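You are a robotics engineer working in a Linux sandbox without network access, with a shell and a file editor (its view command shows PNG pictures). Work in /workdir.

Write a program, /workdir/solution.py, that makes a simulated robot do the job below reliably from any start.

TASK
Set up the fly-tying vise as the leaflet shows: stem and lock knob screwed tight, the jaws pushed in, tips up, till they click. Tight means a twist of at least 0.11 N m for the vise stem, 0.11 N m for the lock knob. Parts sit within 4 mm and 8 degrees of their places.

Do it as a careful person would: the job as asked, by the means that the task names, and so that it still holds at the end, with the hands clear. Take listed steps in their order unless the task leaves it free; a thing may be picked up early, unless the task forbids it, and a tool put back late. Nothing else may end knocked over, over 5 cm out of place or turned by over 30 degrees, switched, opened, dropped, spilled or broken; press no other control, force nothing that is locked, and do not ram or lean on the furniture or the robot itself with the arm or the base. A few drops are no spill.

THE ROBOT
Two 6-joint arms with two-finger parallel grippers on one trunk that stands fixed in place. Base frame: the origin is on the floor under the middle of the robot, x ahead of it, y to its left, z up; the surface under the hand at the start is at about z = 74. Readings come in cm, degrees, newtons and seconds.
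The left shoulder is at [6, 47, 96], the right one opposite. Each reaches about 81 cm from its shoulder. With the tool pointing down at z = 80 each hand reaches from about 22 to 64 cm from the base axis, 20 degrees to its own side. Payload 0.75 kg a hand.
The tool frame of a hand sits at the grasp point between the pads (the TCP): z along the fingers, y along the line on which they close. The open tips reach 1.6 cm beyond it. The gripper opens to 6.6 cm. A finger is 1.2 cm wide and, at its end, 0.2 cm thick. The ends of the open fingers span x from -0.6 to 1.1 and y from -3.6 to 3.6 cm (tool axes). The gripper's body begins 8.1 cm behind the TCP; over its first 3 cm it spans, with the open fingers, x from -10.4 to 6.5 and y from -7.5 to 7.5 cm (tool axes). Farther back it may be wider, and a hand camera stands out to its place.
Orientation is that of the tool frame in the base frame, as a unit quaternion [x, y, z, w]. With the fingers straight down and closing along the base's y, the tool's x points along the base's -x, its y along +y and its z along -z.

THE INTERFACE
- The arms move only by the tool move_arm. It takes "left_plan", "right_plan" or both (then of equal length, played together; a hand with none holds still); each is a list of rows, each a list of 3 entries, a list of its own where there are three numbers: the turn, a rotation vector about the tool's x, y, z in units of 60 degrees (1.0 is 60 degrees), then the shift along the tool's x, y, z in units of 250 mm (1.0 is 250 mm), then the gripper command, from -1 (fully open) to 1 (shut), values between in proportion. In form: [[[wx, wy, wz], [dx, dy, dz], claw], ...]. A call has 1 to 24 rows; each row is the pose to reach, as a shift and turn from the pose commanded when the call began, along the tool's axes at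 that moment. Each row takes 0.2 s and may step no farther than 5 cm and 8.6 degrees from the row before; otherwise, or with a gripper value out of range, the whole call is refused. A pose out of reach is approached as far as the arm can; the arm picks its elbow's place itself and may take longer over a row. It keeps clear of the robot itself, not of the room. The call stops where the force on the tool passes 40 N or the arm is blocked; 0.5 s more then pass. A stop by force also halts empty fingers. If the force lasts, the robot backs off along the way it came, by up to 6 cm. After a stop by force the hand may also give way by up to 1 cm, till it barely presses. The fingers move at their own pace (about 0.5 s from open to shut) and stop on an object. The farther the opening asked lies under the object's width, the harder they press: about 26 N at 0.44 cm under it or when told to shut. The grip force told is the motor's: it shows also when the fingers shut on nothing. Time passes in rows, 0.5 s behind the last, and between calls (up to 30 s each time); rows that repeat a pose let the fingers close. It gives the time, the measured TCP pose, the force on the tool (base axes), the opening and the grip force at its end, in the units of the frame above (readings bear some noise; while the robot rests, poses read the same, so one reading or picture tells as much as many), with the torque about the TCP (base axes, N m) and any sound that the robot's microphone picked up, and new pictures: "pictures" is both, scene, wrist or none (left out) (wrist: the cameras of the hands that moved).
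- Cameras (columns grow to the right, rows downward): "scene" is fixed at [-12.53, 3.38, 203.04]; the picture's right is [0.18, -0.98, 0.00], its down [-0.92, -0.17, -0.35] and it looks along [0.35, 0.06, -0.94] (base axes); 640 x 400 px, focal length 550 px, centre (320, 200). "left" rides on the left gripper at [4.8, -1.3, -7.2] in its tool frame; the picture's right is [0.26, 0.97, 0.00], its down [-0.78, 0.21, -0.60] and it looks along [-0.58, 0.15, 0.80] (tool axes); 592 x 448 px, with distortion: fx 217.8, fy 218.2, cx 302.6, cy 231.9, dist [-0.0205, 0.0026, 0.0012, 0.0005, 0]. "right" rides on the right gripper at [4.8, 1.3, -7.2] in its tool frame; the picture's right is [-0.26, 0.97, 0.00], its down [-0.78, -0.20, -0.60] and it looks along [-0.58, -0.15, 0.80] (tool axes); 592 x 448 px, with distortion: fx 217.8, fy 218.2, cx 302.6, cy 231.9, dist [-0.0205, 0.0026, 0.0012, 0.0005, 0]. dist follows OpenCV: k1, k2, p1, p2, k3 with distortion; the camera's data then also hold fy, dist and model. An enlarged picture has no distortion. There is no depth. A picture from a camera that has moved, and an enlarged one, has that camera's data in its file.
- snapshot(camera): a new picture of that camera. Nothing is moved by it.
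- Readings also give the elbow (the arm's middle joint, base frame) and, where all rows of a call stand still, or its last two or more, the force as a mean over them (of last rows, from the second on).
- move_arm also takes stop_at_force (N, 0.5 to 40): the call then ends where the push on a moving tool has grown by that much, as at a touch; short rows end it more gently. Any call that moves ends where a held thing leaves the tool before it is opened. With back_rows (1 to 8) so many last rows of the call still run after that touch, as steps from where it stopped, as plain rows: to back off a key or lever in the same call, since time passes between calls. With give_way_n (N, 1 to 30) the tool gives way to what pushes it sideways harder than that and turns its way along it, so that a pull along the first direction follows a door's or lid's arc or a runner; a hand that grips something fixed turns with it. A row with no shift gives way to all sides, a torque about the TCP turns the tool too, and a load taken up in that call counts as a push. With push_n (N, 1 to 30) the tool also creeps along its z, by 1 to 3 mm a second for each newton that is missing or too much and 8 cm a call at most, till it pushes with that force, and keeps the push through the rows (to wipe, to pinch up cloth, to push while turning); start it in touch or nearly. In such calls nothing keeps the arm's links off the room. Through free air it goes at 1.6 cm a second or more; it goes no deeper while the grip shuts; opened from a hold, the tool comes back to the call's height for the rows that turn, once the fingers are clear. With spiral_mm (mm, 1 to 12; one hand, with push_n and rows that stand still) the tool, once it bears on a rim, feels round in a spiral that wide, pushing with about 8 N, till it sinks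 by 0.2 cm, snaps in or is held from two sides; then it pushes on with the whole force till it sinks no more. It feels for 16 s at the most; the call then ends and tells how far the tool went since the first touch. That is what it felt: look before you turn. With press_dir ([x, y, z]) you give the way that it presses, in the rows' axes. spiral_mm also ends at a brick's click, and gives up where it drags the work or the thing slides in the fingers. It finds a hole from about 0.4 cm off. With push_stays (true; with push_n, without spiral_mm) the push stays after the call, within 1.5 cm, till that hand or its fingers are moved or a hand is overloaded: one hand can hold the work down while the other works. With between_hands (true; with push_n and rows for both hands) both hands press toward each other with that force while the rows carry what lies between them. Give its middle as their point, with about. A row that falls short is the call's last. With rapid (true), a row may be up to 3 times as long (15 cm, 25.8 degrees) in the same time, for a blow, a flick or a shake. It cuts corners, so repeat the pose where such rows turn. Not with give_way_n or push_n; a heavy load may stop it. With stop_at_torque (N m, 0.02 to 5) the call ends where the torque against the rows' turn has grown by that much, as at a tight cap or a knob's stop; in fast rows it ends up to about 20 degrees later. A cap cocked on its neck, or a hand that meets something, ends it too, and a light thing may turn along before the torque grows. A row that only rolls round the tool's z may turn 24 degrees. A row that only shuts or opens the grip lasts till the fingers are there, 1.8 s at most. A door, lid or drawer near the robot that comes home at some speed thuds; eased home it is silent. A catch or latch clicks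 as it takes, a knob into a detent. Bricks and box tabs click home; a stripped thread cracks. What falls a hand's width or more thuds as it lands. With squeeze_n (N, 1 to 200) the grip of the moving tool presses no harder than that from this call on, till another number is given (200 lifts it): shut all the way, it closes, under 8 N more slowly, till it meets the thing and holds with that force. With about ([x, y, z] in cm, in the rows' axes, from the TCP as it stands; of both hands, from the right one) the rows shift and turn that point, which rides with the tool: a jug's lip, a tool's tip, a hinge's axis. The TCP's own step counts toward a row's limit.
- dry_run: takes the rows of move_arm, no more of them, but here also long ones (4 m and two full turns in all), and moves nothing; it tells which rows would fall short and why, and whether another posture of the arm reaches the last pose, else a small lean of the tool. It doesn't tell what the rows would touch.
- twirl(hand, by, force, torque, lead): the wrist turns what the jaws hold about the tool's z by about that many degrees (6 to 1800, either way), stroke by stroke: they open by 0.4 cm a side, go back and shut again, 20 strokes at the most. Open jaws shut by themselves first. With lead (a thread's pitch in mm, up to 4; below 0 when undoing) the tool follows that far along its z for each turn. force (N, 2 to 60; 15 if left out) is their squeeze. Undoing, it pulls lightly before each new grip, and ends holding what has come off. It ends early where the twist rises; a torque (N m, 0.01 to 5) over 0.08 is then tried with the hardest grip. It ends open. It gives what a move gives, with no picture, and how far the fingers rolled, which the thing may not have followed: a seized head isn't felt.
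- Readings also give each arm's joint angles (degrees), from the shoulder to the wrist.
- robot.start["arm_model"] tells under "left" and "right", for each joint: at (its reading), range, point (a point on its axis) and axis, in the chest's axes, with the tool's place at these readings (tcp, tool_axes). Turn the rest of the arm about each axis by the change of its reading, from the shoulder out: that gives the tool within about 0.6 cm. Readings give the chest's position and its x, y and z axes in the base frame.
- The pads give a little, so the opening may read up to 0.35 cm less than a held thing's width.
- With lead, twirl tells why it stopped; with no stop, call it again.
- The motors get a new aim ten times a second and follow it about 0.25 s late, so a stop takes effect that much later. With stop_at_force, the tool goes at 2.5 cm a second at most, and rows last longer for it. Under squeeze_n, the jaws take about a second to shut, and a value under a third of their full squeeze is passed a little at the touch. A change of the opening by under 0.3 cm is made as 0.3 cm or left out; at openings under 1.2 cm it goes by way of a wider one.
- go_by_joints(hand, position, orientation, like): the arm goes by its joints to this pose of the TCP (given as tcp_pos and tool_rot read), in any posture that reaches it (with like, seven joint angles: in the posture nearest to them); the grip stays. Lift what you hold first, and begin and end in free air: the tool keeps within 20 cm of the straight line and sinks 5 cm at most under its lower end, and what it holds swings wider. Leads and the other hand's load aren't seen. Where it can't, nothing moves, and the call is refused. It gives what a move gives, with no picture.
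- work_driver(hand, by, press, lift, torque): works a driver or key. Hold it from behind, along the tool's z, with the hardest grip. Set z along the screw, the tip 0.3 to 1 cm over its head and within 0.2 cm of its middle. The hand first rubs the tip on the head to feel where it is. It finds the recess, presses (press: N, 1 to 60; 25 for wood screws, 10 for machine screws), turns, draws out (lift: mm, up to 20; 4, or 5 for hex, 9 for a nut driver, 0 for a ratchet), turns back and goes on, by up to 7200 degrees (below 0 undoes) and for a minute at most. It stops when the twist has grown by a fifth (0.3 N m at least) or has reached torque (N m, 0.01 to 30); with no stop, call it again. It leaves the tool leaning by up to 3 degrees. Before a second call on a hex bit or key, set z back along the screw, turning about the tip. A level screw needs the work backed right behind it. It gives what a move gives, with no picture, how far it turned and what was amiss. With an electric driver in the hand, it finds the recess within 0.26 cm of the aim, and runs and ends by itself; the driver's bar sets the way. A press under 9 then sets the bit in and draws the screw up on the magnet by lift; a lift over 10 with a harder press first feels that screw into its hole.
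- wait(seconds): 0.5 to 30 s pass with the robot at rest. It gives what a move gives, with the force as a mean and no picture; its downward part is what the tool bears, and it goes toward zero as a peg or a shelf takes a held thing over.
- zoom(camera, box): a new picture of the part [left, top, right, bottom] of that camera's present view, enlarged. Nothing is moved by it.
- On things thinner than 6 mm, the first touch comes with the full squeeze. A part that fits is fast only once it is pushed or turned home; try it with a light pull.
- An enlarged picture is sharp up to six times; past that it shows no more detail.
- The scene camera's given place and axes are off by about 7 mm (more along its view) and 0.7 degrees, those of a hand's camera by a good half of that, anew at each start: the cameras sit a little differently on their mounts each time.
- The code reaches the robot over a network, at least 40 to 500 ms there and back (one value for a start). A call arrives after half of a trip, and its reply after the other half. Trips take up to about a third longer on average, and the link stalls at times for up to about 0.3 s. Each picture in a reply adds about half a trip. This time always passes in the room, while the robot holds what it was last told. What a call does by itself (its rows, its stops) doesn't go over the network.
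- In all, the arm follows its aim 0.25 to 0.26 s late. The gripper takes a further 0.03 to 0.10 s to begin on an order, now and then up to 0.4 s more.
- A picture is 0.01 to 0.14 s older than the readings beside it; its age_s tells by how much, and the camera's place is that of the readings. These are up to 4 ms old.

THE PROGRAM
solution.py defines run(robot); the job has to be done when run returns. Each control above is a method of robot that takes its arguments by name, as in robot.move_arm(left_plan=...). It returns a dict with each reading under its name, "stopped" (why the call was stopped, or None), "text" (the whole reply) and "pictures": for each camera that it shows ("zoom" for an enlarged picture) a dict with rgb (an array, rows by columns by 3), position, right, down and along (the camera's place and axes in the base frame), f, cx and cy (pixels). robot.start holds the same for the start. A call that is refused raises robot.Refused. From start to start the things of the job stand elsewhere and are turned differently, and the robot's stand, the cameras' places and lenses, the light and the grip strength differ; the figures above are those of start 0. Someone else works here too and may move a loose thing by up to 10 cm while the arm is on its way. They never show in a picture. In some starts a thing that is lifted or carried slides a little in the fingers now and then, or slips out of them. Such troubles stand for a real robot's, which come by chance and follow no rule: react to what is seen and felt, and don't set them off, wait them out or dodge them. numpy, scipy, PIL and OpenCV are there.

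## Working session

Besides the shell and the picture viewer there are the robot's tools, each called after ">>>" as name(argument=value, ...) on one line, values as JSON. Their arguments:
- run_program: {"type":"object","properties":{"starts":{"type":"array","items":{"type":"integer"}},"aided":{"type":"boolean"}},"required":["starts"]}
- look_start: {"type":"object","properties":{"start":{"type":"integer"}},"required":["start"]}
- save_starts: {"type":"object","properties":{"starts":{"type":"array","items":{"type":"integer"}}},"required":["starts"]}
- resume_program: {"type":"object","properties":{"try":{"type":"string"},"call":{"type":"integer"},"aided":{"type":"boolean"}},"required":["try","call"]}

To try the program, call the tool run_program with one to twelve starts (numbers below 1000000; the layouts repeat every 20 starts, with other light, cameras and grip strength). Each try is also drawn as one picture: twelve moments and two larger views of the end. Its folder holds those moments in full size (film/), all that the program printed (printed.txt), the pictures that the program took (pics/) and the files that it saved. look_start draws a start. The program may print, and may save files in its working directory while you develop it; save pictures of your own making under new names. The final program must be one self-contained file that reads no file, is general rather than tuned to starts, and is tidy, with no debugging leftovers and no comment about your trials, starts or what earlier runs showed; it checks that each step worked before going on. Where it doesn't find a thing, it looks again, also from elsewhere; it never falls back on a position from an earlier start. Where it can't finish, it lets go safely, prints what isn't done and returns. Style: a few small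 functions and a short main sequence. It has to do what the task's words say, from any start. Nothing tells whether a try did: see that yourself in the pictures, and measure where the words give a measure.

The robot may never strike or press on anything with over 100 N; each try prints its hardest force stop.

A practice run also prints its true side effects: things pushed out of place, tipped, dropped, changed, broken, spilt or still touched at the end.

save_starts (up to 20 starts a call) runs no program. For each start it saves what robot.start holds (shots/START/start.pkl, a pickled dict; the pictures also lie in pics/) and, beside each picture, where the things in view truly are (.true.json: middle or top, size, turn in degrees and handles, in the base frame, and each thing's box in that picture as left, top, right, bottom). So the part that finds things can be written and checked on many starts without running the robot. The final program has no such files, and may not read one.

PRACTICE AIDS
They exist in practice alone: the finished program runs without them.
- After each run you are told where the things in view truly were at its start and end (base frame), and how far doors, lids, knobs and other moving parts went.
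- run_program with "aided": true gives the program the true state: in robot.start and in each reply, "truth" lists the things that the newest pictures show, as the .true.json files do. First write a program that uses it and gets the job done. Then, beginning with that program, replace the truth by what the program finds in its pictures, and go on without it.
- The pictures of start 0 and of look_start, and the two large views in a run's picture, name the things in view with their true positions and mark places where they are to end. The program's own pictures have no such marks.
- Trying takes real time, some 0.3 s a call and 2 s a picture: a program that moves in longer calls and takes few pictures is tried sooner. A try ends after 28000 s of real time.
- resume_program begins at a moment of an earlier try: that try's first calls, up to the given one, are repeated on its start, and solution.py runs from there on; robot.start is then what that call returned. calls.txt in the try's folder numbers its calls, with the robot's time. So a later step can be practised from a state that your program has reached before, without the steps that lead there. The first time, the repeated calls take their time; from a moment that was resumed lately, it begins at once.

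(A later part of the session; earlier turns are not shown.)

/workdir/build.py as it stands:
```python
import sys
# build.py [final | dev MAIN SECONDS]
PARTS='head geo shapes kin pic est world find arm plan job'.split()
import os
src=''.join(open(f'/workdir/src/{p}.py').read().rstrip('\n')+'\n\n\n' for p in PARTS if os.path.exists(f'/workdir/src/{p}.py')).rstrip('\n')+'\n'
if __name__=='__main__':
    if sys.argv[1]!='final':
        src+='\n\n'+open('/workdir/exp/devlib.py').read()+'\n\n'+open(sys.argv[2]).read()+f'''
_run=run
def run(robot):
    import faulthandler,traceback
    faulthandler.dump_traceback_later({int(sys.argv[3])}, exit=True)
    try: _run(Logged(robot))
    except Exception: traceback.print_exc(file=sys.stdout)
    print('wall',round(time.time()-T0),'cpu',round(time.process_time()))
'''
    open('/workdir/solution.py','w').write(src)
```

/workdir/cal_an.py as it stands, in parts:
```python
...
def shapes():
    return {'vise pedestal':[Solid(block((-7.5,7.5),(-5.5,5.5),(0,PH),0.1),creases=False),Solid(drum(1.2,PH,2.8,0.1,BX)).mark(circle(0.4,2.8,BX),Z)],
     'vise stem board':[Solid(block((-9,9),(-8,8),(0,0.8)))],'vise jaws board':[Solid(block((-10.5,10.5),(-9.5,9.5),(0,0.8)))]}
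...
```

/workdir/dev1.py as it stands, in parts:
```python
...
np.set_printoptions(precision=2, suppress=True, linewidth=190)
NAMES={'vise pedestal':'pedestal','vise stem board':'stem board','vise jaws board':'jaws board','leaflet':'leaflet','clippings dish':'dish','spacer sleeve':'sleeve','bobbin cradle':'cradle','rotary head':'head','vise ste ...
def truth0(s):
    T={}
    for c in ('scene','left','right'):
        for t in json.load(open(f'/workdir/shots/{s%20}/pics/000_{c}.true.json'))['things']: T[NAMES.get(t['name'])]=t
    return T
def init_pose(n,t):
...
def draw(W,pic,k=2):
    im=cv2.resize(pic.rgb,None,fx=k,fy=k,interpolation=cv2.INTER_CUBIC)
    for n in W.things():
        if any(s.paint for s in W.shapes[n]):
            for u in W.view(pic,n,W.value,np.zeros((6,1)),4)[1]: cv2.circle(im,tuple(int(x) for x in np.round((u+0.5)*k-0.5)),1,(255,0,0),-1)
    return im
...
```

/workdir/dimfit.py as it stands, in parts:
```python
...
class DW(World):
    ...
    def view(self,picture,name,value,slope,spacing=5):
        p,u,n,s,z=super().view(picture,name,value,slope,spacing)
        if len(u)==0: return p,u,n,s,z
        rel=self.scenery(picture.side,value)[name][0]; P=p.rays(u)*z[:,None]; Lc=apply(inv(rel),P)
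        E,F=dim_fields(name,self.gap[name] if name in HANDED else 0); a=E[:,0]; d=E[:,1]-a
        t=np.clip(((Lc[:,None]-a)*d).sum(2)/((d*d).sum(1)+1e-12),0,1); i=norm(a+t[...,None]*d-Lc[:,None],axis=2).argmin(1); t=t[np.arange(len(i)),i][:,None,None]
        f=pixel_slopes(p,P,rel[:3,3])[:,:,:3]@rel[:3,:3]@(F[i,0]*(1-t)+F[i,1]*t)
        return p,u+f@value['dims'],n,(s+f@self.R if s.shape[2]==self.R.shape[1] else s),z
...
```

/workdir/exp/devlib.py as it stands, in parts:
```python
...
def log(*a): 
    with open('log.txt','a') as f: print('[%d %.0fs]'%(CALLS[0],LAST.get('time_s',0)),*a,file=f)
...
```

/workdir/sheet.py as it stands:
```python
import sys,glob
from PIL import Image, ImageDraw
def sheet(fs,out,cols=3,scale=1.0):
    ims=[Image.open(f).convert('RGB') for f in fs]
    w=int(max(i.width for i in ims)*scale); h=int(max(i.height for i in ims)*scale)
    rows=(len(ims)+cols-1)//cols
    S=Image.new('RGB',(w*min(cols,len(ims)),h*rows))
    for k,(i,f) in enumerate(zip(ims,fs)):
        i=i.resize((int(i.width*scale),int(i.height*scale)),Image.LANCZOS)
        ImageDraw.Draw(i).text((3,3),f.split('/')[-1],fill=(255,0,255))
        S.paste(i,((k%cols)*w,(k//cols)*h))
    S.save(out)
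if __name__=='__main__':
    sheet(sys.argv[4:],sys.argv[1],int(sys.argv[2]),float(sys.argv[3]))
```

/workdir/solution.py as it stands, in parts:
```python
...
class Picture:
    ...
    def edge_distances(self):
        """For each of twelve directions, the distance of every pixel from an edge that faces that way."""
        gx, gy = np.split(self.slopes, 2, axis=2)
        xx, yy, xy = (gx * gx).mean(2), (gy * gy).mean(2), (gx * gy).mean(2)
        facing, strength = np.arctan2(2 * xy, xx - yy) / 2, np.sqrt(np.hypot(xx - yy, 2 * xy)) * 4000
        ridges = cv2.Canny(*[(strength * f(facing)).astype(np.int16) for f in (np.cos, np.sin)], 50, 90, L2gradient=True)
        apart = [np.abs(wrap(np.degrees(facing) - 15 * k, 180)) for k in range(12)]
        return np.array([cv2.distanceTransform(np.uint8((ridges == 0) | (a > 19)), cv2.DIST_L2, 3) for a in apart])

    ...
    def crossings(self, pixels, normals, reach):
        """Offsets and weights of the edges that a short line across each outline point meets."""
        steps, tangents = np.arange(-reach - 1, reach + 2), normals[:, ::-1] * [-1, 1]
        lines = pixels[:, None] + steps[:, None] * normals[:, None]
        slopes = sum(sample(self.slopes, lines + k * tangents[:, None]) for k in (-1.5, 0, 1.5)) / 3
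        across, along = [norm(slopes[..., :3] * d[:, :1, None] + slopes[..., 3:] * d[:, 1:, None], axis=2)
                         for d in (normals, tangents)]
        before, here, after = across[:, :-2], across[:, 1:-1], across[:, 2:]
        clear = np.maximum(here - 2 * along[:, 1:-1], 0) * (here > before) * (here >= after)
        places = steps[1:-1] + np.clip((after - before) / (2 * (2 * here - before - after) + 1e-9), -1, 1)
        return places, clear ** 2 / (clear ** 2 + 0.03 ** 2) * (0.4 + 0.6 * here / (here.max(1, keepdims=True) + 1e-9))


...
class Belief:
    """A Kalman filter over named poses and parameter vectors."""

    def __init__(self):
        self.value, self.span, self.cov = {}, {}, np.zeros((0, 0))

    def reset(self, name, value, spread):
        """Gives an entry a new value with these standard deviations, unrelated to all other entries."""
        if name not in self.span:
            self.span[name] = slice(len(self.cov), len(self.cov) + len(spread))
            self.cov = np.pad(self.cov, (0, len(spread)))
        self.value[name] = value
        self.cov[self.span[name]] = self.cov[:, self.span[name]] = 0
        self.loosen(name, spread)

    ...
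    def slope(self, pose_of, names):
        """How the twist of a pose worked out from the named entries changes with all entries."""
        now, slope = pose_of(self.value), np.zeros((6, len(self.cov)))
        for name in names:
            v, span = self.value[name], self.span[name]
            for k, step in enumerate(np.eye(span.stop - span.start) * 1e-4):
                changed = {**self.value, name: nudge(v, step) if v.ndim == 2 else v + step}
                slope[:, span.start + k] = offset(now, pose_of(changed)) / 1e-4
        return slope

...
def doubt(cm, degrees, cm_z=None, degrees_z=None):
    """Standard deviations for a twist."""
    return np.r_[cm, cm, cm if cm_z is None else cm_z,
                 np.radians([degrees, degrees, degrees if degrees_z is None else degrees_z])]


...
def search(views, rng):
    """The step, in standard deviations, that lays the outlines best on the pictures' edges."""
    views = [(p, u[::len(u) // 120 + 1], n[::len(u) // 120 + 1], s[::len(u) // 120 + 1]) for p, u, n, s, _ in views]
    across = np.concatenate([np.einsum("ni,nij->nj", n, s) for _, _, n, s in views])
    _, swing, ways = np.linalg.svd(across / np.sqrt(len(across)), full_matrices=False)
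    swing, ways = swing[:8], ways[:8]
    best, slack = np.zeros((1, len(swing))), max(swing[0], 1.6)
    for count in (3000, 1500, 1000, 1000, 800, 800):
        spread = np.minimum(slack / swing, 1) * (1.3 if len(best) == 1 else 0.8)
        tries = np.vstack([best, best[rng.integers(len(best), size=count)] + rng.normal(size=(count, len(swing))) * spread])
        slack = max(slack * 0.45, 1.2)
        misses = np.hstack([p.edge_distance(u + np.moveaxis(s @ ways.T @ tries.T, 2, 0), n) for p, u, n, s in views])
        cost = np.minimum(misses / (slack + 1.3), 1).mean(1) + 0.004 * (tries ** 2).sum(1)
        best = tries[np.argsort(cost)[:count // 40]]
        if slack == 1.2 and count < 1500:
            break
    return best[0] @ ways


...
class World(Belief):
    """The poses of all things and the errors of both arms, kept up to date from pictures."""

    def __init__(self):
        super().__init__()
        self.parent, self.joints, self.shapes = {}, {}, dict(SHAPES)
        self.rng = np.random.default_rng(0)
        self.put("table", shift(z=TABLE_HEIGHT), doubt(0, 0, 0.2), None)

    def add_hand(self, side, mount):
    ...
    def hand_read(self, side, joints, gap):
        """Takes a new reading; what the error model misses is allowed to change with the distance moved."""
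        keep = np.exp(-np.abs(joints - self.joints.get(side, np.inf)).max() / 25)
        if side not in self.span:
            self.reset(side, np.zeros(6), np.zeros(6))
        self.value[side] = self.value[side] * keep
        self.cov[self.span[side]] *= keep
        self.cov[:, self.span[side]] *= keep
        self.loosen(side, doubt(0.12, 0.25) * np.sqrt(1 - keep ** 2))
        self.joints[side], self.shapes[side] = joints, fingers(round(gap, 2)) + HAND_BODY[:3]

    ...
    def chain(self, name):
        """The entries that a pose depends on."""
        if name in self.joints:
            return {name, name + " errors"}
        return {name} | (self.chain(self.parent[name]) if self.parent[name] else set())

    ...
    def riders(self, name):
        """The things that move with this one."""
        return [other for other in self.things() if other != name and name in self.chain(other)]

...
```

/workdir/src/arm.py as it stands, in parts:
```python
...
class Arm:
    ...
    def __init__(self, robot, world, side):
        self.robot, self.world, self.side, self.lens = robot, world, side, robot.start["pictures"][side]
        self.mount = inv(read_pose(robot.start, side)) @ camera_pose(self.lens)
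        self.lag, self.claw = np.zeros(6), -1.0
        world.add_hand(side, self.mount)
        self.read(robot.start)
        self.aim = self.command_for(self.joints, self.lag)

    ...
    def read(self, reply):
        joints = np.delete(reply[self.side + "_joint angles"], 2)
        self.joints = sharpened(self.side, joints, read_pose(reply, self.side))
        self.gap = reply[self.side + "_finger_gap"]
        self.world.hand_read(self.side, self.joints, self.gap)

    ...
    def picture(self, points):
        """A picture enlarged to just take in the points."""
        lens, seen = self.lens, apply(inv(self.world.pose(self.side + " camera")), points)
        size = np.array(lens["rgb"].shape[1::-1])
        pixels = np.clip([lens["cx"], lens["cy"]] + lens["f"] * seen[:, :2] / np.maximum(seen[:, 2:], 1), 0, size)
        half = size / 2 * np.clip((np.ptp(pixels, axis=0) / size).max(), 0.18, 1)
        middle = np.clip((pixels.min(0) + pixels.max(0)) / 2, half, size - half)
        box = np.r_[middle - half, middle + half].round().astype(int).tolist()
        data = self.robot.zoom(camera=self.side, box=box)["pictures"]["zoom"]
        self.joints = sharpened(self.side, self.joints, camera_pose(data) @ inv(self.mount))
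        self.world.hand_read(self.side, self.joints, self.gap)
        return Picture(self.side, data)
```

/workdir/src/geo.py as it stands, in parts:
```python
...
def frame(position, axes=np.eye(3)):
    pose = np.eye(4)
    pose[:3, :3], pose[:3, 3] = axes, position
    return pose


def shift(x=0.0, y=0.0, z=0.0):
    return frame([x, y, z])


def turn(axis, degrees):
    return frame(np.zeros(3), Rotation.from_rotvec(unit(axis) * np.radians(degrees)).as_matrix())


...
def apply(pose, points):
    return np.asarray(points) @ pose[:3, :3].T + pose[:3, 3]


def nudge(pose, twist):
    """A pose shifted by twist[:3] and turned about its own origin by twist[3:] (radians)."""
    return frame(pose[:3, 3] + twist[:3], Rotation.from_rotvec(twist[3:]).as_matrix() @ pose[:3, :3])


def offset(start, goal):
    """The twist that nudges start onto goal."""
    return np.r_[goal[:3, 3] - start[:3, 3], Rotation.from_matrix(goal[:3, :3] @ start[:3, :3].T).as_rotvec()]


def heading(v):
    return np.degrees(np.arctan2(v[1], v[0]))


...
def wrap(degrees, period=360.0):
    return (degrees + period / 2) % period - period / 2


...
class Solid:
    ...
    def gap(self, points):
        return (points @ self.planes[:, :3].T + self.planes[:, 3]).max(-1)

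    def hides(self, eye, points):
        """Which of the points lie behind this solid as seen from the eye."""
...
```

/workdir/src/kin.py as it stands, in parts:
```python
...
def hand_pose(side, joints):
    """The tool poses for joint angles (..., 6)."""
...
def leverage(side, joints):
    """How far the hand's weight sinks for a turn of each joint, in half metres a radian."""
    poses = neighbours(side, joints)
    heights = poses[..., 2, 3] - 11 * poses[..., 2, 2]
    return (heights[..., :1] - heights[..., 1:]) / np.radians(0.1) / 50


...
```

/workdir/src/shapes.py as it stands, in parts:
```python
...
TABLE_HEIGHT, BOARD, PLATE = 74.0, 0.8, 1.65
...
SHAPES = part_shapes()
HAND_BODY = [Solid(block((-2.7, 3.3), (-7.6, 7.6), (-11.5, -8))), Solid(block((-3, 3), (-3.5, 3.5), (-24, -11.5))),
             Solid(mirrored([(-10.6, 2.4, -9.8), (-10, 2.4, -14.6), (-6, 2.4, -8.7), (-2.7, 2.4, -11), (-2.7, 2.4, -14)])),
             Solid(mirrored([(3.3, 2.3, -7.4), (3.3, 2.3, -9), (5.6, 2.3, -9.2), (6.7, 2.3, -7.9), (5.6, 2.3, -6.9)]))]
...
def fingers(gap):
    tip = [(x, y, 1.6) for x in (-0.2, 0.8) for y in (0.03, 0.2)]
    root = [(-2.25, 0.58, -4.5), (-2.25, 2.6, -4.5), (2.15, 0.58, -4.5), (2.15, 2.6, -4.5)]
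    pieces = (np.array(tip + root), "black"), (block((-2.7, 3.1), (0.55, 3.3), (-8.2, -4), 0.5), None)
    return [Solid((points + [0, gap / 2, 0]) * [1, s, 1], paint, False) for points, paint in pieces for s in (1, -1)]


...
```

View /workdir/v/a.png

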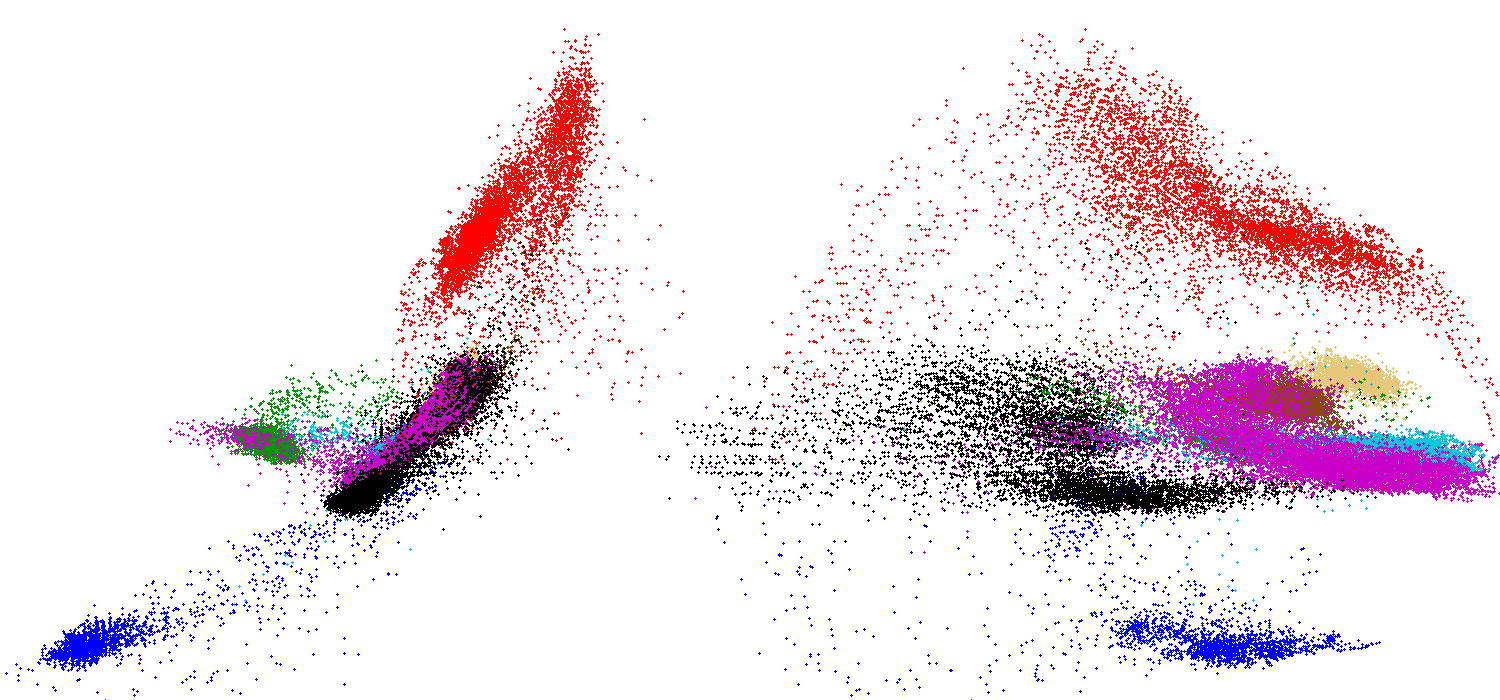

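```bash
cd /workdir; cat > src/pic.py <<'E'
# ---------------------------------------------------------------- pictures

PAINTS = ["steel", "wood", "brass", "blue", "green", "black", "white", "brown"]


def colours(rgb):
    """Brightness, redness and yellowness of each pixel, on a log scale."""
    red, green, blue = np.moveaxis(np.log(cv2.GaussianBlur(rgb, (0, 0), 0.9).astype(np.float32) + 8), 2, 0)
    return np.dstack([(red + green + blue) / 3, red - green, green - blue])


def wood_colour(rgb):
    """The table top's colour in a wide view: it is the large bright and yellowish part."""
    pixels = colours(rgb).reshape(-1, 3)
    ranked = pixels[np.argsort(pixels @ [1, 0, 3])]
    rough = np.median(ranked[int(0.8 * len(ranked)):], axis=0)
    return np.median(pixels[(np.abs(pixels - rough) < [0.35, 0.035, 0.05]).all(1)], axis=0)


def paint_map(rgb, wood):
    bright, red, yellow = np.moveaxis(colours(rgb) - wood, 2, 0)
    tests = [yellow > 0.22, (yellow < -0.5) & (red < -0.3), (red < -0.29) & (yellow > red + 0.05),
             bright < np.where(yellow < -0.3, -0.6, -0.9), (yellow < -0.14) & (red < -0.07),
             (cv2.GaussianBlur(red - yellow / 2, (0, 0), 2) > 0.04) & (bright < -0.08)]
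    return np.select(tests, range(2, 8), 1)


def sample(image, pixels):
    pixels = pixels.astype(np.float32)
    layers = [cv2.remap(np.ascontiguousarray(image[..., k:k + 3]), pixels, None, cv2.INTER_LINEAR,
                        borderMode=cv2.BORDER_REPLICATE) for k in range(0, image.shape[2], 3)]
    return np.concatenate(layers, axis=-1)


class Picture:
    """An undistorted picture of a hand's camera, with its paints and edges made ready for matching."""

    def __init__(self, side, data, wood):
        self.side, self.rgb, self.paints = side, data["rgb"], paint_map(data["rgb"], wood)
        self.f, self.centre = data["f"], np.array([data["cx"], data["cy"]]) - 0.5
        self.size = np.array(self.rgb.shape[1::-1])
        tone = cv2.GaussianBlur(np.log(self.rgb.astype(np.float32) + 30), (0, 0), 0.9)
        self.slopes = np.dstack([cv2.Scharr(tone, -1, dx, 1 - dx, scale=1 / 32) for dx in (1, 0)])
        self.distances = self.edge_distances()

    def edge_distances(self):
        """For each of twelve directions, the distance of every pixel from an edge that faces that way."""
        gx, gy = np.split(self.slopes, 2, axis=2)
        xx, yy, xy = (gx * gx).mean(2), (gy * gy).mean(2), (gx * gy).mean(2)
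        facing, strength = np.arctan2(2 * xy, xx - yy) / 2, np.sqrt(np.hypot(xx - yy, 2 * xy)) * 4000
        ridges = cv2.Canny(*[(strength * f(facing)).astype(np.int16) for f in (np.cos, np.sin)], 50, 90, L2gradient=True)
        apart = [np.abs(wrap(np.degrees(facing) - 15 * k, 180)) for k in range(12)]
        return np.array([cv2.distanceTransform(np.uint8((ridges == 0) | (a > 19)), cv2.DIST_L2, 3) for a in apart])

    def pixels(self, seen):
        return self.centre + self.f * seen[..., :2] / np.maximum(seen[..., 2:], 0.1)

    def ray(self, pixel):
        return np.r_[(pixel - self.centre) / self.f, 1]

    def inside(self, pixels, margin=3):
        return ((pixels > margin) & (pixels < self.size - 1 - margin)).all(-1)

    def cells(self, pixels):
        return tuple(np.clip(pixels[..., k] + 0.5, 0, self.size[k] - 1).astype(int) for k in (1, 0))

    def misfit(self, pixels, normals, paints, slack):
        """How badly outline points fit: by the distance to an edge and by the paint on either side of them."""
        way = np.round(np.degrees(np.arctan2(normals[:, 1], normals[:, 0])) / 15).astype(int) % 12
        cost = np.minimum(self.distances[(way, *self.cells(pixels))] / (slack + 1.3), 1)
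        inner, outer = [self.paints[self.cells(pixels + (k * (slack + 1) * normals.T).T)] == paints for k in (-1, 1)]
        cost += (0.35 - 0.7 * inner + 0.35 * outer) * (paints > 0)
        return np.where(self.inside(pixels, 0), cost, 0.7)

    def crossings(self, pixels, normals, reach):
        """Offsets and weights of the edges that a short line across each outline point meets."""
        steps, tangents = np.arange(-reach - 1, reach + 2), normals[:, ::-1] * [-1, 1]
        lines = pixels[:, None] + steps[:, None] * normals[:, None]
        slopes = sum(sample(self.slopes, lines + k * tangents[:, None]) for k in (-1.5, 0, 1.5)) / 3
        across, along = [norm(slopes[..., :3] * d[:, :1, None] + slopes[..., 3:] * d[:, 1:, None], axis=2)
                         for d in (normals, tangents)]
        before, here, after = across[:, :-2], across[:, 1:-1], across[:, 2:]
        clear = np.maximum(here - 2 * along[:, 1:-1], 0) * (here > before) * (here >= after)
        places = steps[1:-1] + np.clip((after - before) / (2 * (2 * here - before - after) + 1e-9), -1, 1)
        return places, clear ** 2 / (clear ** 2 + 0.025 ** 2) * (0.4 + 0.6 * here / (here.max(1, keepdims=True) + 1e-9))


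E
cat > src/est.py <<'E'
# ---------------------------------------------------------------- fitting outlines to pictures

def hidden(points, blockers):
    covered = np.zeros(len(points), bool)
    for pose, solids in blockers:
        back = inv(pose)
        local = apply(back, points)
        for solid in solids:
            covered |= solid.hides(back[:3, 3], local)
    return covered


class Outline:
    """Points on the visible edges of a thing (camera frame), with their outward normals and the paint inside."""

    def __init__(self, picture, seen_as, solids, blockers, count):
        solids = [solid for solid in solids if solid.paint]
        edges, sharp = np.concatenate([s.edges for s in solids]), np.concatenate([s.sharp for s in solids])
        owner = np.repeat(np.arange(len(solids)), [len(s.edges) for s in solids])
        facing = (edges[:, 2:] * (inv(seen_as)[:3, 3] - edges[:, :1])).sum(2) > 0
        ends, rim = apply(seen_as, edges[:, :2]), facing[:, 0] != facing[:, 1]
        runs = np.diff(picture.pixels(ends), axis=1)[:, 0]
        lengths = norm(runs, axis=1) * (rim | facing[:, 0] & sharp) * (ends[..., 2] > 1).all(1) + 1e-9
        marks = np.arange(1, lengths.sum(), np.clip(lengths.sum() / count, 2.5, 8))
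        edge = np.searchsorted(np.cumsum(lengths), marks)
        back = (np.cumsum(lengths)[edge] - marks) / lengths[edge]
        self.points = ends[edge, 1] + back[:, None] * (ends[edge, 0] - ends[edge, 1])
        self.picture, self.origin, self.pixels = picture, seen_as[:3, 3], picture.pixels(self.points)
        normals = runs[edge, ::-1] * [-1, 1] / lengths[edge, None]
        middles = picture.pixels(apply(seen_as, [s.centre for s in solids]))[owner[edge]]
        self.normals = normals * np.sign(((self.pixels - middles) * normals).sum(1) + 1e-9)[:, None]
        self.paints = np.array([PAINTS.index(s.paint) for s in solids])[owner[edge]] * rim[edge]
        self.keep(~hidden(self.points, [(seen_as, solids)]))
        whole = len(self.points)
        self.keep(picture.inside(self.pixels))
        self.keep(~hidden(self.points, blockers))
        self.shown = len(self.points) / max(whole, 1)

    def keep(self, which):
        self.points, self.pixels, self.normals, self.paints = [
            a[which] for a in (self.points, self.pixels, self.normals, self.paints)]
        return self

    def thinned(self, count):
        return copy.copy(self).keep(slice(None, None, len(self.points) // count + 1))

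    def slopes(self):
        """How the pixels move with a twist of the thing in the camera frame."""
        by_shift = np.zeros((len(self.points), 2, 3))
        by_shift[:, :, :2], by_shift[:, :, 2] = np.eye(2), -self.points[:, :2] / self.points[:, 2:]
        by_shift *= self.picture.f / self.points[:, 2, None, None]
        return np.concatenate([by_shift, np.cross((self.points - self.origin)[:, None], by_shift)], axis=2)

    def misfit(self, pixels, slack):
        return self.picture.misfit(pixels, self.normals, self.paints, slack).mean(-1)


def search(outline, slope, rng):
    """The step, in standard deviations, that lays an outline best on the picture."""
    slopes = outline.slopes() @ slope
    across = np.einsum("ni,nij->nj", outline.normals, slopes)
    swing, ways = [a[:6] for a in np.linalg.svd(across / np.sqrt(len(across)), full_matrices=False)[1:]]
    best, slack = np.zeros((1, 6)), max(swing[0], 1.6)
    for count in (3000, 1500, 1000, 800, 800, 800):
        spread = np.minimum(slack / (swing + 1e-9), 1) * (1.3 if len(best) == 1 else 0.8)
        tries = np.vstack([best, best[rng.integers(len(best), size=count)] + rng.normal(size=(count, 6)) * spread])
        slack = max(slack * 0.45, 1.2)
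        cost = outline.misfit(outline.pixels + np.moveaxis(slopes @ ways.T @ tries.T, 2, 0), slack)
        best = tries[np.argsort(cost + 0.005 * (tries ** 2).sum(1))[:count // 40]]
        if slack == 1.2 and count < 1500:
            break
    return best[0] @ ways


def refine(outline, slope, so_far, reach):
    """Fits an outline to the edges near it. Gives a further step and the information then held."""
    rows = np.einsum("ni,nij->nj", outline.normals, outline.slopes()) @ slope
    places, weights = outline.picture.crossings(outline.pixels, outline.normals, reach)
    noise = np.hypot(0.5, 0.015 * outline.picture.f / outline.points[:, 2])
    worth, step = min(1, 30 / len(rows)), np.zeros(len(so_far))
    for blur in np.linspace(reach / 3, 0, 6).tolist() + [0, 0]:
        match = weights * np.exp(-0.5 * ((places - (rows @ step)[:, None]) / (1.3 * noise[:, None] + blur)) ** 2)
        trust = match.sum(1) / (match.sum(1) + 0.15)
        weighted = rows.T * (worth * trust / noise ** 2)
        information = weighted @ rows + np.eye(len(step))
        step = np.linalg.solve(information, weighted @ ((match * places).sum(1) / (match.sum(1) + 1e-12)) - so_far)
    return step, information


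E
cat > src/world.py <<'E'
# ---------------------------------------------------------------- what the robot believes

def doubt(cm, degrees, cm_z=None, degrees_z=None):
    """Standard deviations for a twist."""
    return np.r_[cm, cm, cm if cm_z is None else cm_z,
                 np.radians([degrees, degrees, degrees if degrees_z is None else degrees_z])]


class Belief:
    """A Kalman filter over named poses and parameter vectors."""

    def __init__(self):
        self.value, self.span, self.cov = {}, {}, np.zeros((0, 0))

    def reset(self, name, value, spread):
        """Gives an entry a new value with these standard deviations, unrelated to all other entries."""
        if name not in self.span:
            self.span[name] = slice(len(self.cov), len(self.cov) + len(spread))
            self.cov = np.pad(self.cov, (0, len(spread)))
        self.value[name] = value
        self.cov[self.span[name]] = self.cov[:, self.span[name]] = 0
        self.loosen(name, spread)

    def loosen(self, name, spread, pivot=None):
        """Adds doubt to an entry; a pose may have turned about a pivot in its parent's frame."""
        root = np.diag(spread)
        if pivot is not None:
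            root[:3, 3:] = np.cross(root[3:, 3:], self.value[name][:3, 3] - pivot).T
        self.cov[self.span[name], self.span[name]] += root @ root.T

    def moved(self, step):
        return {name: nudge(v, step[self.span[name]]) if v.ndim == 2 else v + step[self.span[name]]
                for name, v in self.value.items()}

    def slope(self, pose_of, names):
        """How the twist of a pose worked out from the named entries changes with all entries."""
        now, slope = pose_of(self.value), np.zeros((6, len(self.cov)))
        for name in names:
            v, span = self.value[name], self.span[name]
            for k, step in enumerate(np.eye(span.stop - span.start) * 1e-4):
                changed = {**self.value, name: nudge(v, step) if v.ndim == 2 else v + step}
                slope[:, span.start + k] = offset(now, pose_of(changed)) / 1e-4
        return slope

    def root(self):
        powers, ways = np.linalg.eigh(self.cov)
        return ways * np.sqrt(np.maximum(powers, 0))

    def fork(self):
        twin = copy.copy(self)
        twin.__dict__ = {key: copy.copy(item) for key, item in self.__dict__.items()}
        return twin


class World(Belief):
    """The poses of all things and the errors of both arms, kept up to date from pictures."""

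    def __init__(self):
        super().__init__()
        self.parent, self.joints, self.shapes = {"table": None}, {}, dict(SHAPES)
        self.reset("table", shift(z=TABLE_HEIGHT), doubt(0, 0, 0.2))

    def add_hand(self, side, mount):
        self.reset(side, np.zeros(6), np.zeros(6))
        self.reset(side + " errors", np.zeros(12), [1.5, 2.0, 2.0, 3.5, 2.5, 3.0, 0, 0.5, 0.7, 2.0, 2.0, 0])
        self.reset(side + " camera", mount, doubt(0.3, 0.45))
        self.parent[side + " camera"] = side

    def hand_read(self, side, joints, gap):
        """Takes a new reading; what the error model misses is allowed to change with the distance moved."""
        keep = np.exp(-np.abs(joints - self.joints.get(side, np.inf)).max() / 25)
        self.value[side] = self.value[side] * keep
        self.cov[self.span[side]] *= keep
        self.cov[:, self.span[side]] *= keep
        self.loosen(side, doubt(0.13, 0.3) * np.sqrt(1 - keep ** 2))
        self.joints[side], self.shapes[side] = joints, fingers(round(gap, 2)) + HAND_BODY[:3]

    def joint_errors(self, side, joints, value=None):
        errors = (value or self.value)[side + " errors"]
        return errors[:6] + errors[6:] * leverage(side, joints)

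    def pose(self, name, value=None):
        value = value or self.value
        if name in self.joints:
            joints = self.joints[name]
            return nudge(hand_pose(name, joints + self.joint_errors(name, joints, value)), value[name])
        return self.pose(self.parent[name], value) @ value[name] if self.parent[name] else value[name]

    def chain(self, name):
        """The entries that a pose depends on."""
        if name in self.joints:
            return {name, name + " errors"}
        return {name} | (self.chain(self.parent[name]) if self.parent[name] else set())

    def put(self, name, pose, spread, parent="table", pivot=None):
        """Says where a thing is (base frame), how well that is known, and what it moves with from now on."""
        self.reset(name, inv(self.pose(parent)) @ pose, np.zeros(6))
        self.loosen(name, spread, pivot)
        self.parent[name] = parent

    def things(self):
        return [name for name in self.shapes if name in self.parent or name in self.joints]

    def riders(self, name):
        """The things that move with this one."""
        return [other for other in self.things() if other != name and name in self.chain(other)]

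    def obstacles(self, ignored):
        return [(self.pose(name), self.shapes[name]) for name in self.things() if name not in ignored]

    def height_at(self, spot):
        """The height of what a thing would rest on at this spot."""
        tops = [top for name, top in (("stem board", BOARD), ("jaws board", BOARD), ("pedestal", PLATE))
                if name in self.parent
                and SHAPES[name][0].gap(apply(inv(self.pose(name)), spot) * [1, 1, 0] + 0.4 * Z) < 0]
        return self.pose("table")[2, 3] + max(tops, default=0)

    def outline(self, picture, name, value=None, count=250):
        eye = inv(self.pose(picture.side + " camera", value))
        seen = {other: (eye @ self.pose(other, value), self.shapes[other]) for other in self.things()}
        return Outline(picture, *seen[name], seen.values(), count)

    def fit(self, picture, name, worst=0.45):
        """Fits a thing to a picture just taken, and learns from it if it fits. Gives the misfit, None if out of view."""
        camera, root = picture.side + " camera", self.root()
        outline = self.outline(picture, name)
        if len(outline.points) < 15:
            return None
        slope = self.slope(lambda v: inv(self.pose(camera, v)) @ self.pose(name, v), self.chain(name) | self.chain(camera))
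        slope = slope @ root
        steps = search(outline.thinned(120), slope, np.random.default_rng(0))
        for reach in (7, 4, 3):
            outline = self.outline(picture, name, self.moved(root @ steps))
            if len(outline.points) < 15:
                return None
            step, information = refine(outline, slope, steps, reach)
            steps = steps + step
        misfit = outline.misfit(outline.pixels + outline.slopes() @ slope @ step, 1.5) + 0.004 * steps @ steps
        if misfit < worst:
            self.value, self.cov = self.moved(root @ steps), root @ inv(information) @ root.T
        return misfit


E
cat > src/find.py <<'E'
# ---------------------------------------------------------------- finding things

UPRIGHT, UPSIDE_DOWN, LYING = np.eye(4), turn(X, 180), turn(Y, 90)
ON_SIDE = [turn(X, 90), turn(X, -90)]
# For each thing: the ways it may rest, how far it may lean there, and after how many degrees it looks the same.
RESTS = {"pedestal": ([UPRIGHT], 0, 360), "leaflet": ([UPRIGHT], 0, 360),
         "stem board": ([UPRIGHT], 0, 180), "jaws board": ([UPRIGHT], 0, 180),
         "head": ([UPRIGHT, UPSIDE_DOWN, ON_SIDE[1]], 2, 360), "jaws": ([shift(z=1), UPRIGHT, *ON_SIDE], 2, 360),
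         "dish": ([UPRIGHT, UPSIDE_DOWN], 3, 360), "cradle": ([turn(Y, 3), *ON_SIDE], 4, 360),
         "sleeve": ([UPRIGHT, LYING], 6, 360), "knob": ([UPRIGHT, UPSIDE_DOWN, LYING], 14, 360),
         "stem": ([shift(z=0.2), turn(Y, 92)], 1.5, 360)}
ROUND = ("sleeve", "knob", "stem")


def blobs(world, picture, name):
    """Patches of a thing's paint that known things don't explain, as rays (base frame), the best sized first."""
    solid, eye = SHAPES[name][name == "stem"], world.pose(picture.side + " camera")
    mask = np.uint8(picture.paints == PAINTS.index(solid.paint.replace("steel", "white")))
    for other in world.things():
        for piece in world.shapes[other]:
            seen = apply(inv(eye) @ world.pose(other), piece.points)
            if (piece.paint == solid.paint or piece.paint != "brown" and other != "pedestal") and seen[:, 2].min() > 1:
                rim = cv2.convexHull(picture.pixels(seen).astype(np.int32))
                cv2.polylines(cv2.fillConvexPoly(mask, rim, 0), [rim], True, 0, 5)
    found = []
    _, _, sizes, middles = cv2.connectedComponentsWithStats(cv2.morphologyEx(mask, cv2.MORPH_OPEN, np.ones((3, 3))))
    for area, middle in zip(sizes[1:, 4], middles[1:]):
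        ray = eye[:3, :3] @ picture.ray(middle)
        depth = (world.pose("table")[2, 3] + solid.centre[2] % 5 - eye[2, 3]) / ray[2]
        share = area * (depth / picture.f) ** 2 / (solid.hull.area / 4)
        x, y, _ = eye[:3, 3] + depth * ray
        if depth > 0 and 18 < x < 90 and -45 < y < 65 and 0.12 < share < 4:
            found.append((abs(np.log(share)), ray))
    return [ray for _, ray in sorted(found, key=lambda blob: blob[0])[:4]]


def guesses(world, picture, name, ray):
    """Rough poses for a thing seen along a ray, each with its misfit."""
    eye, solids, (rests, _, period) = world.pose(picture.side + " camera"), SHAPES[name], RESTS[name]
    key, corners = solids[name == "stem"], np.vstack([solid.points for solid in solids])
    spot = eye[:3, 3] + ray * (world.pose("table")[2, 3] + 1.5 - eye[2, 3]) / ray[2]
    reach = np.linspace(-0.5, 0.5, 11) * key.radius
    shifts = np.array(list(itertools.product(reach, reach, [0])))
    blockers = [(inv(eye) @ world.pose(picture.side), world.shapes[picture.side][:4])]
    for rest in rests:
        rest = shift(z=world.height_at(spot) - (corners @ rest[2, :3]).min()) @ rest
        middle = apply(rest, key.centre)
        at = eye[:3, 3] + ray * (middle[2] - eye[2, 3]) / ray[2]
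        for yaw in range(0, 1 if name in ROUND and abs(rest[2, 2]) > 0.9 else period, 15):
            pose = frame(at) @ turn(Z, yaw) @ frame(-middle) @ rest
            outline = Outline(picture, inv(eye) @ pose, solids, blockers, 70).thinned(70)
            if outline.shown > 0.3:
                cm = 0.05 * key.radius + 0.1 * norm(apply(eye, outline.points) - at, axis=1)
                moved = picture.pixels(outline.points + (shifts @ eye[:3, :3])[:, None])
                misfits = outline.misfit(moved, cm * picture.f / outline.points[:, 2])
                yield misfits.min(), frame(shifts[misfits.argmin()]) @ pose, apply(inv(world.pose("table")), at)


def discover(world, picture, name):
    """Looks for a thing all over a picture. Tells whether it was found."""
    rough = [guess for ray in blobs(world, picture, name) for guess in guesses(world, picture, name, ray)]
    lean, best = RESTS[name][1], (0.4, None)
    for _, pose, pivot in sorted(rough, key=lambda guess: guess[0])[:5]:
        trial = world.fork()
        trial.put(name, pose, doubt(0.25 + 0.1 * SHAPES[name][0].radius, lean, 0.3 * (lean > 0), 7), pivot=pivot)
        trial.loosen_with(name, picture.side + " camera")
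        misfit = trial.fit(picture, name)
        if misfit is not None and trial.outline(picture, name).shown > (0.35 if name == "leaflet" else 0.65):
            best = min(best, (misfit, trial), key=lambda fit: fit[0])
    if best[1]:
        world.__dict__ = best[1].__dict__
    return best[0] if best[1] else None
E
```

```text
(no output)
```

```bash
cd /workdir; python3 - <<'E'
s=open('src/world.py').read()
s=s.replace('''    def fit(self, picture, name, worst=0.45):
        """Fits a thing to a picture just taken, and learns from it if it fits. Gives the misfit, None if out of view."""
        camera, root = picture.side + " camera", self.root()
        outline = self.outline(picture, name)
        if len(outline.points) < 15:
            return None
        slope = self.slope(lambda v: inv(self.pose(camera, v)) @ self.pose(name, v), self.chain(name) | self.chain(camera))
        slope = slope @ root
''','''    def seen_slope(self, picture, name):
        camera = picture.side + " camera"
        return self.slope(lambda v: inv(self.pose(camera, v)) @ self.pose(name, v), self.chain(name) | self.chain(camera))

    def tie(self, picture, name):
        """A thing put where a picture shows it shares that camera's errors along the table."""
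        slopes = np.vstack(self.outline(picture, name).slopes() @ self.seen_slope(picture, name))
        own, shared = self.span[name].start + np.array([0, 1, 5]), np.eye(len(self.cov))
        shared[own] = 2 * shared[own] - np.linalg.lstsq(slopes[:, own], slopes, rcond=None)[0]
        self.cov = shared @ self.cov @ shared.T

    def fit(self, picture, name, worst=0.45):
        """Fits a thing to a picture just taken, and learns from it if it fits. Gives the misfit, None if out of view."""
        outline, root = self.outline(picture, name), self.root()
        if len(outline.points) < 15:
            return None
        slope = self.seen_slope(picture, name) @ root
''')
open('src/world.py','w').write(s)
s=open('src/find.py').read()
s=s.replace('trial.loosen_with(name, picture.side + " camera")','trial.tie(picture, name)')
open('src/find.py','w').write(s)
s=open('src/arm.py').read()
s=s.replace('''        return Picture(self.side, data)''','''        self.wood = wood_colour(data["rgb"]) if self.wood is None else self.wood
        return Picture(self.side, data, self.wood)''').replace("self.lag, self.claw = np.zeros(6), -1.0","self.lag, self.claw, self.wood = np.zeros(6), -1.0, None")
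open('src/arm.py','w').write(s)
E
cat > t_find.py <<'E'
exec(open('/workdir/dev1.py').read())
PAL=np.array([(0,0,0),(230,200,120),(255,60,0),(0,0,255),(0,150,0),(0,0,0),(255,255,255),(140,70,20)],np.uint8)
for run in sys.argv[2:]:
    s=int(run.split('start')[1]); T=truth0(s); M,data=pickle.load(open(run+'/survey.pkl','rb')); W=World(); wood={}; t0=time.time(); print('==',run); ims=[]
    for k,(h,q,gap,d) in enumerate(data):
        first=h not in wood
        if first: W.add_hand(h,M[h]); W.joints.clear(); wood[h]=wood_colour(d['rgb'])
        W.hand_read(h,q,gap); pic=Picture(h,d,wood[h]); res={}
        if first: res[h]=W.fit(pic,h)
        for n in RESTS:
            if n in W.parent: res[n]=W.fit(pic,n)
        for n in RESTS:
            if n not in W.parent: res['NEW '+n]=discover(W,pic,n)
        if sys.argv[1]=='v':
            print(k,h,' '.join('%s %.2f,'%(n,r) for n,r in res.items() if r is not None))
            Image.fromarray(draw(W,pic)).save(f'v/f_{s}_{k:02d}.png'); Image.fromarray(PAL[pic.paints]).save(f'v/p_{s}_{k:02d}.png')
    print(' | '.join('%s %s'%(n,'MISSING' if n not in W.parent else '%.1f/%.0f'%(norm(middle(n,W.pose(n))-middle(n,init_pose(n,T[n]))),0 if n in ROUND else wrap(heading(W.pose(n)[:,0])-heading(init_pose(n,T[n])[:,0]),RESTS[n][2]))) for n in T),'| %.0fs'%(time.time()-t0))
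E
export OMP_NUM_THREADS=1 OPENBLAS_NUM_THREADS=1; timeout 500 python3 t_find.py v runs/007_start2 runs/007_start13;  python3 sheet.py v/a.png 5 0.62 v/p_2_*.png v/p_13_*.png
```

```text
== runs/007_start2
0 left left -0.22,Traceback (most recent call last):
  File "/workdir/t_find.py", line 16, in <module>
    Image.fromarray(draw(W,pic)).save(f'v/f_{s}_{k:02d}.png'); Image.fromarray(PAL[pic.paints]).save(f'v/p_{s}_{k:02d}.png')
                    ~~~~^^^^^^^
  File "<string>", line 29, in draw
AttributeError: 'World' object has no attribute 'view'
Traceback (most recent call last):
  File "/workdir/sheet.py", line 14, in <module>
    sheet(sys.argv[4:],sys.argv[1],int(sys.argv[2]),float(sys.argv[3]))
    ~~~~~^^^^^^^^^^^^^^^^^^^^^^^^^^^^^^^^^^^^^^^^^^^^^^^^^^^^^^^^^^^^^^
  File "/workdir/sheet.py", line 4, in sheet
    ims=[Image.open(f).convert('RGB') for f in fs]
         ~~~~~~~~~~^^^
FileNotFoundError: [Errno 2] No such file or directory: 'v/p_2_*.png'
```

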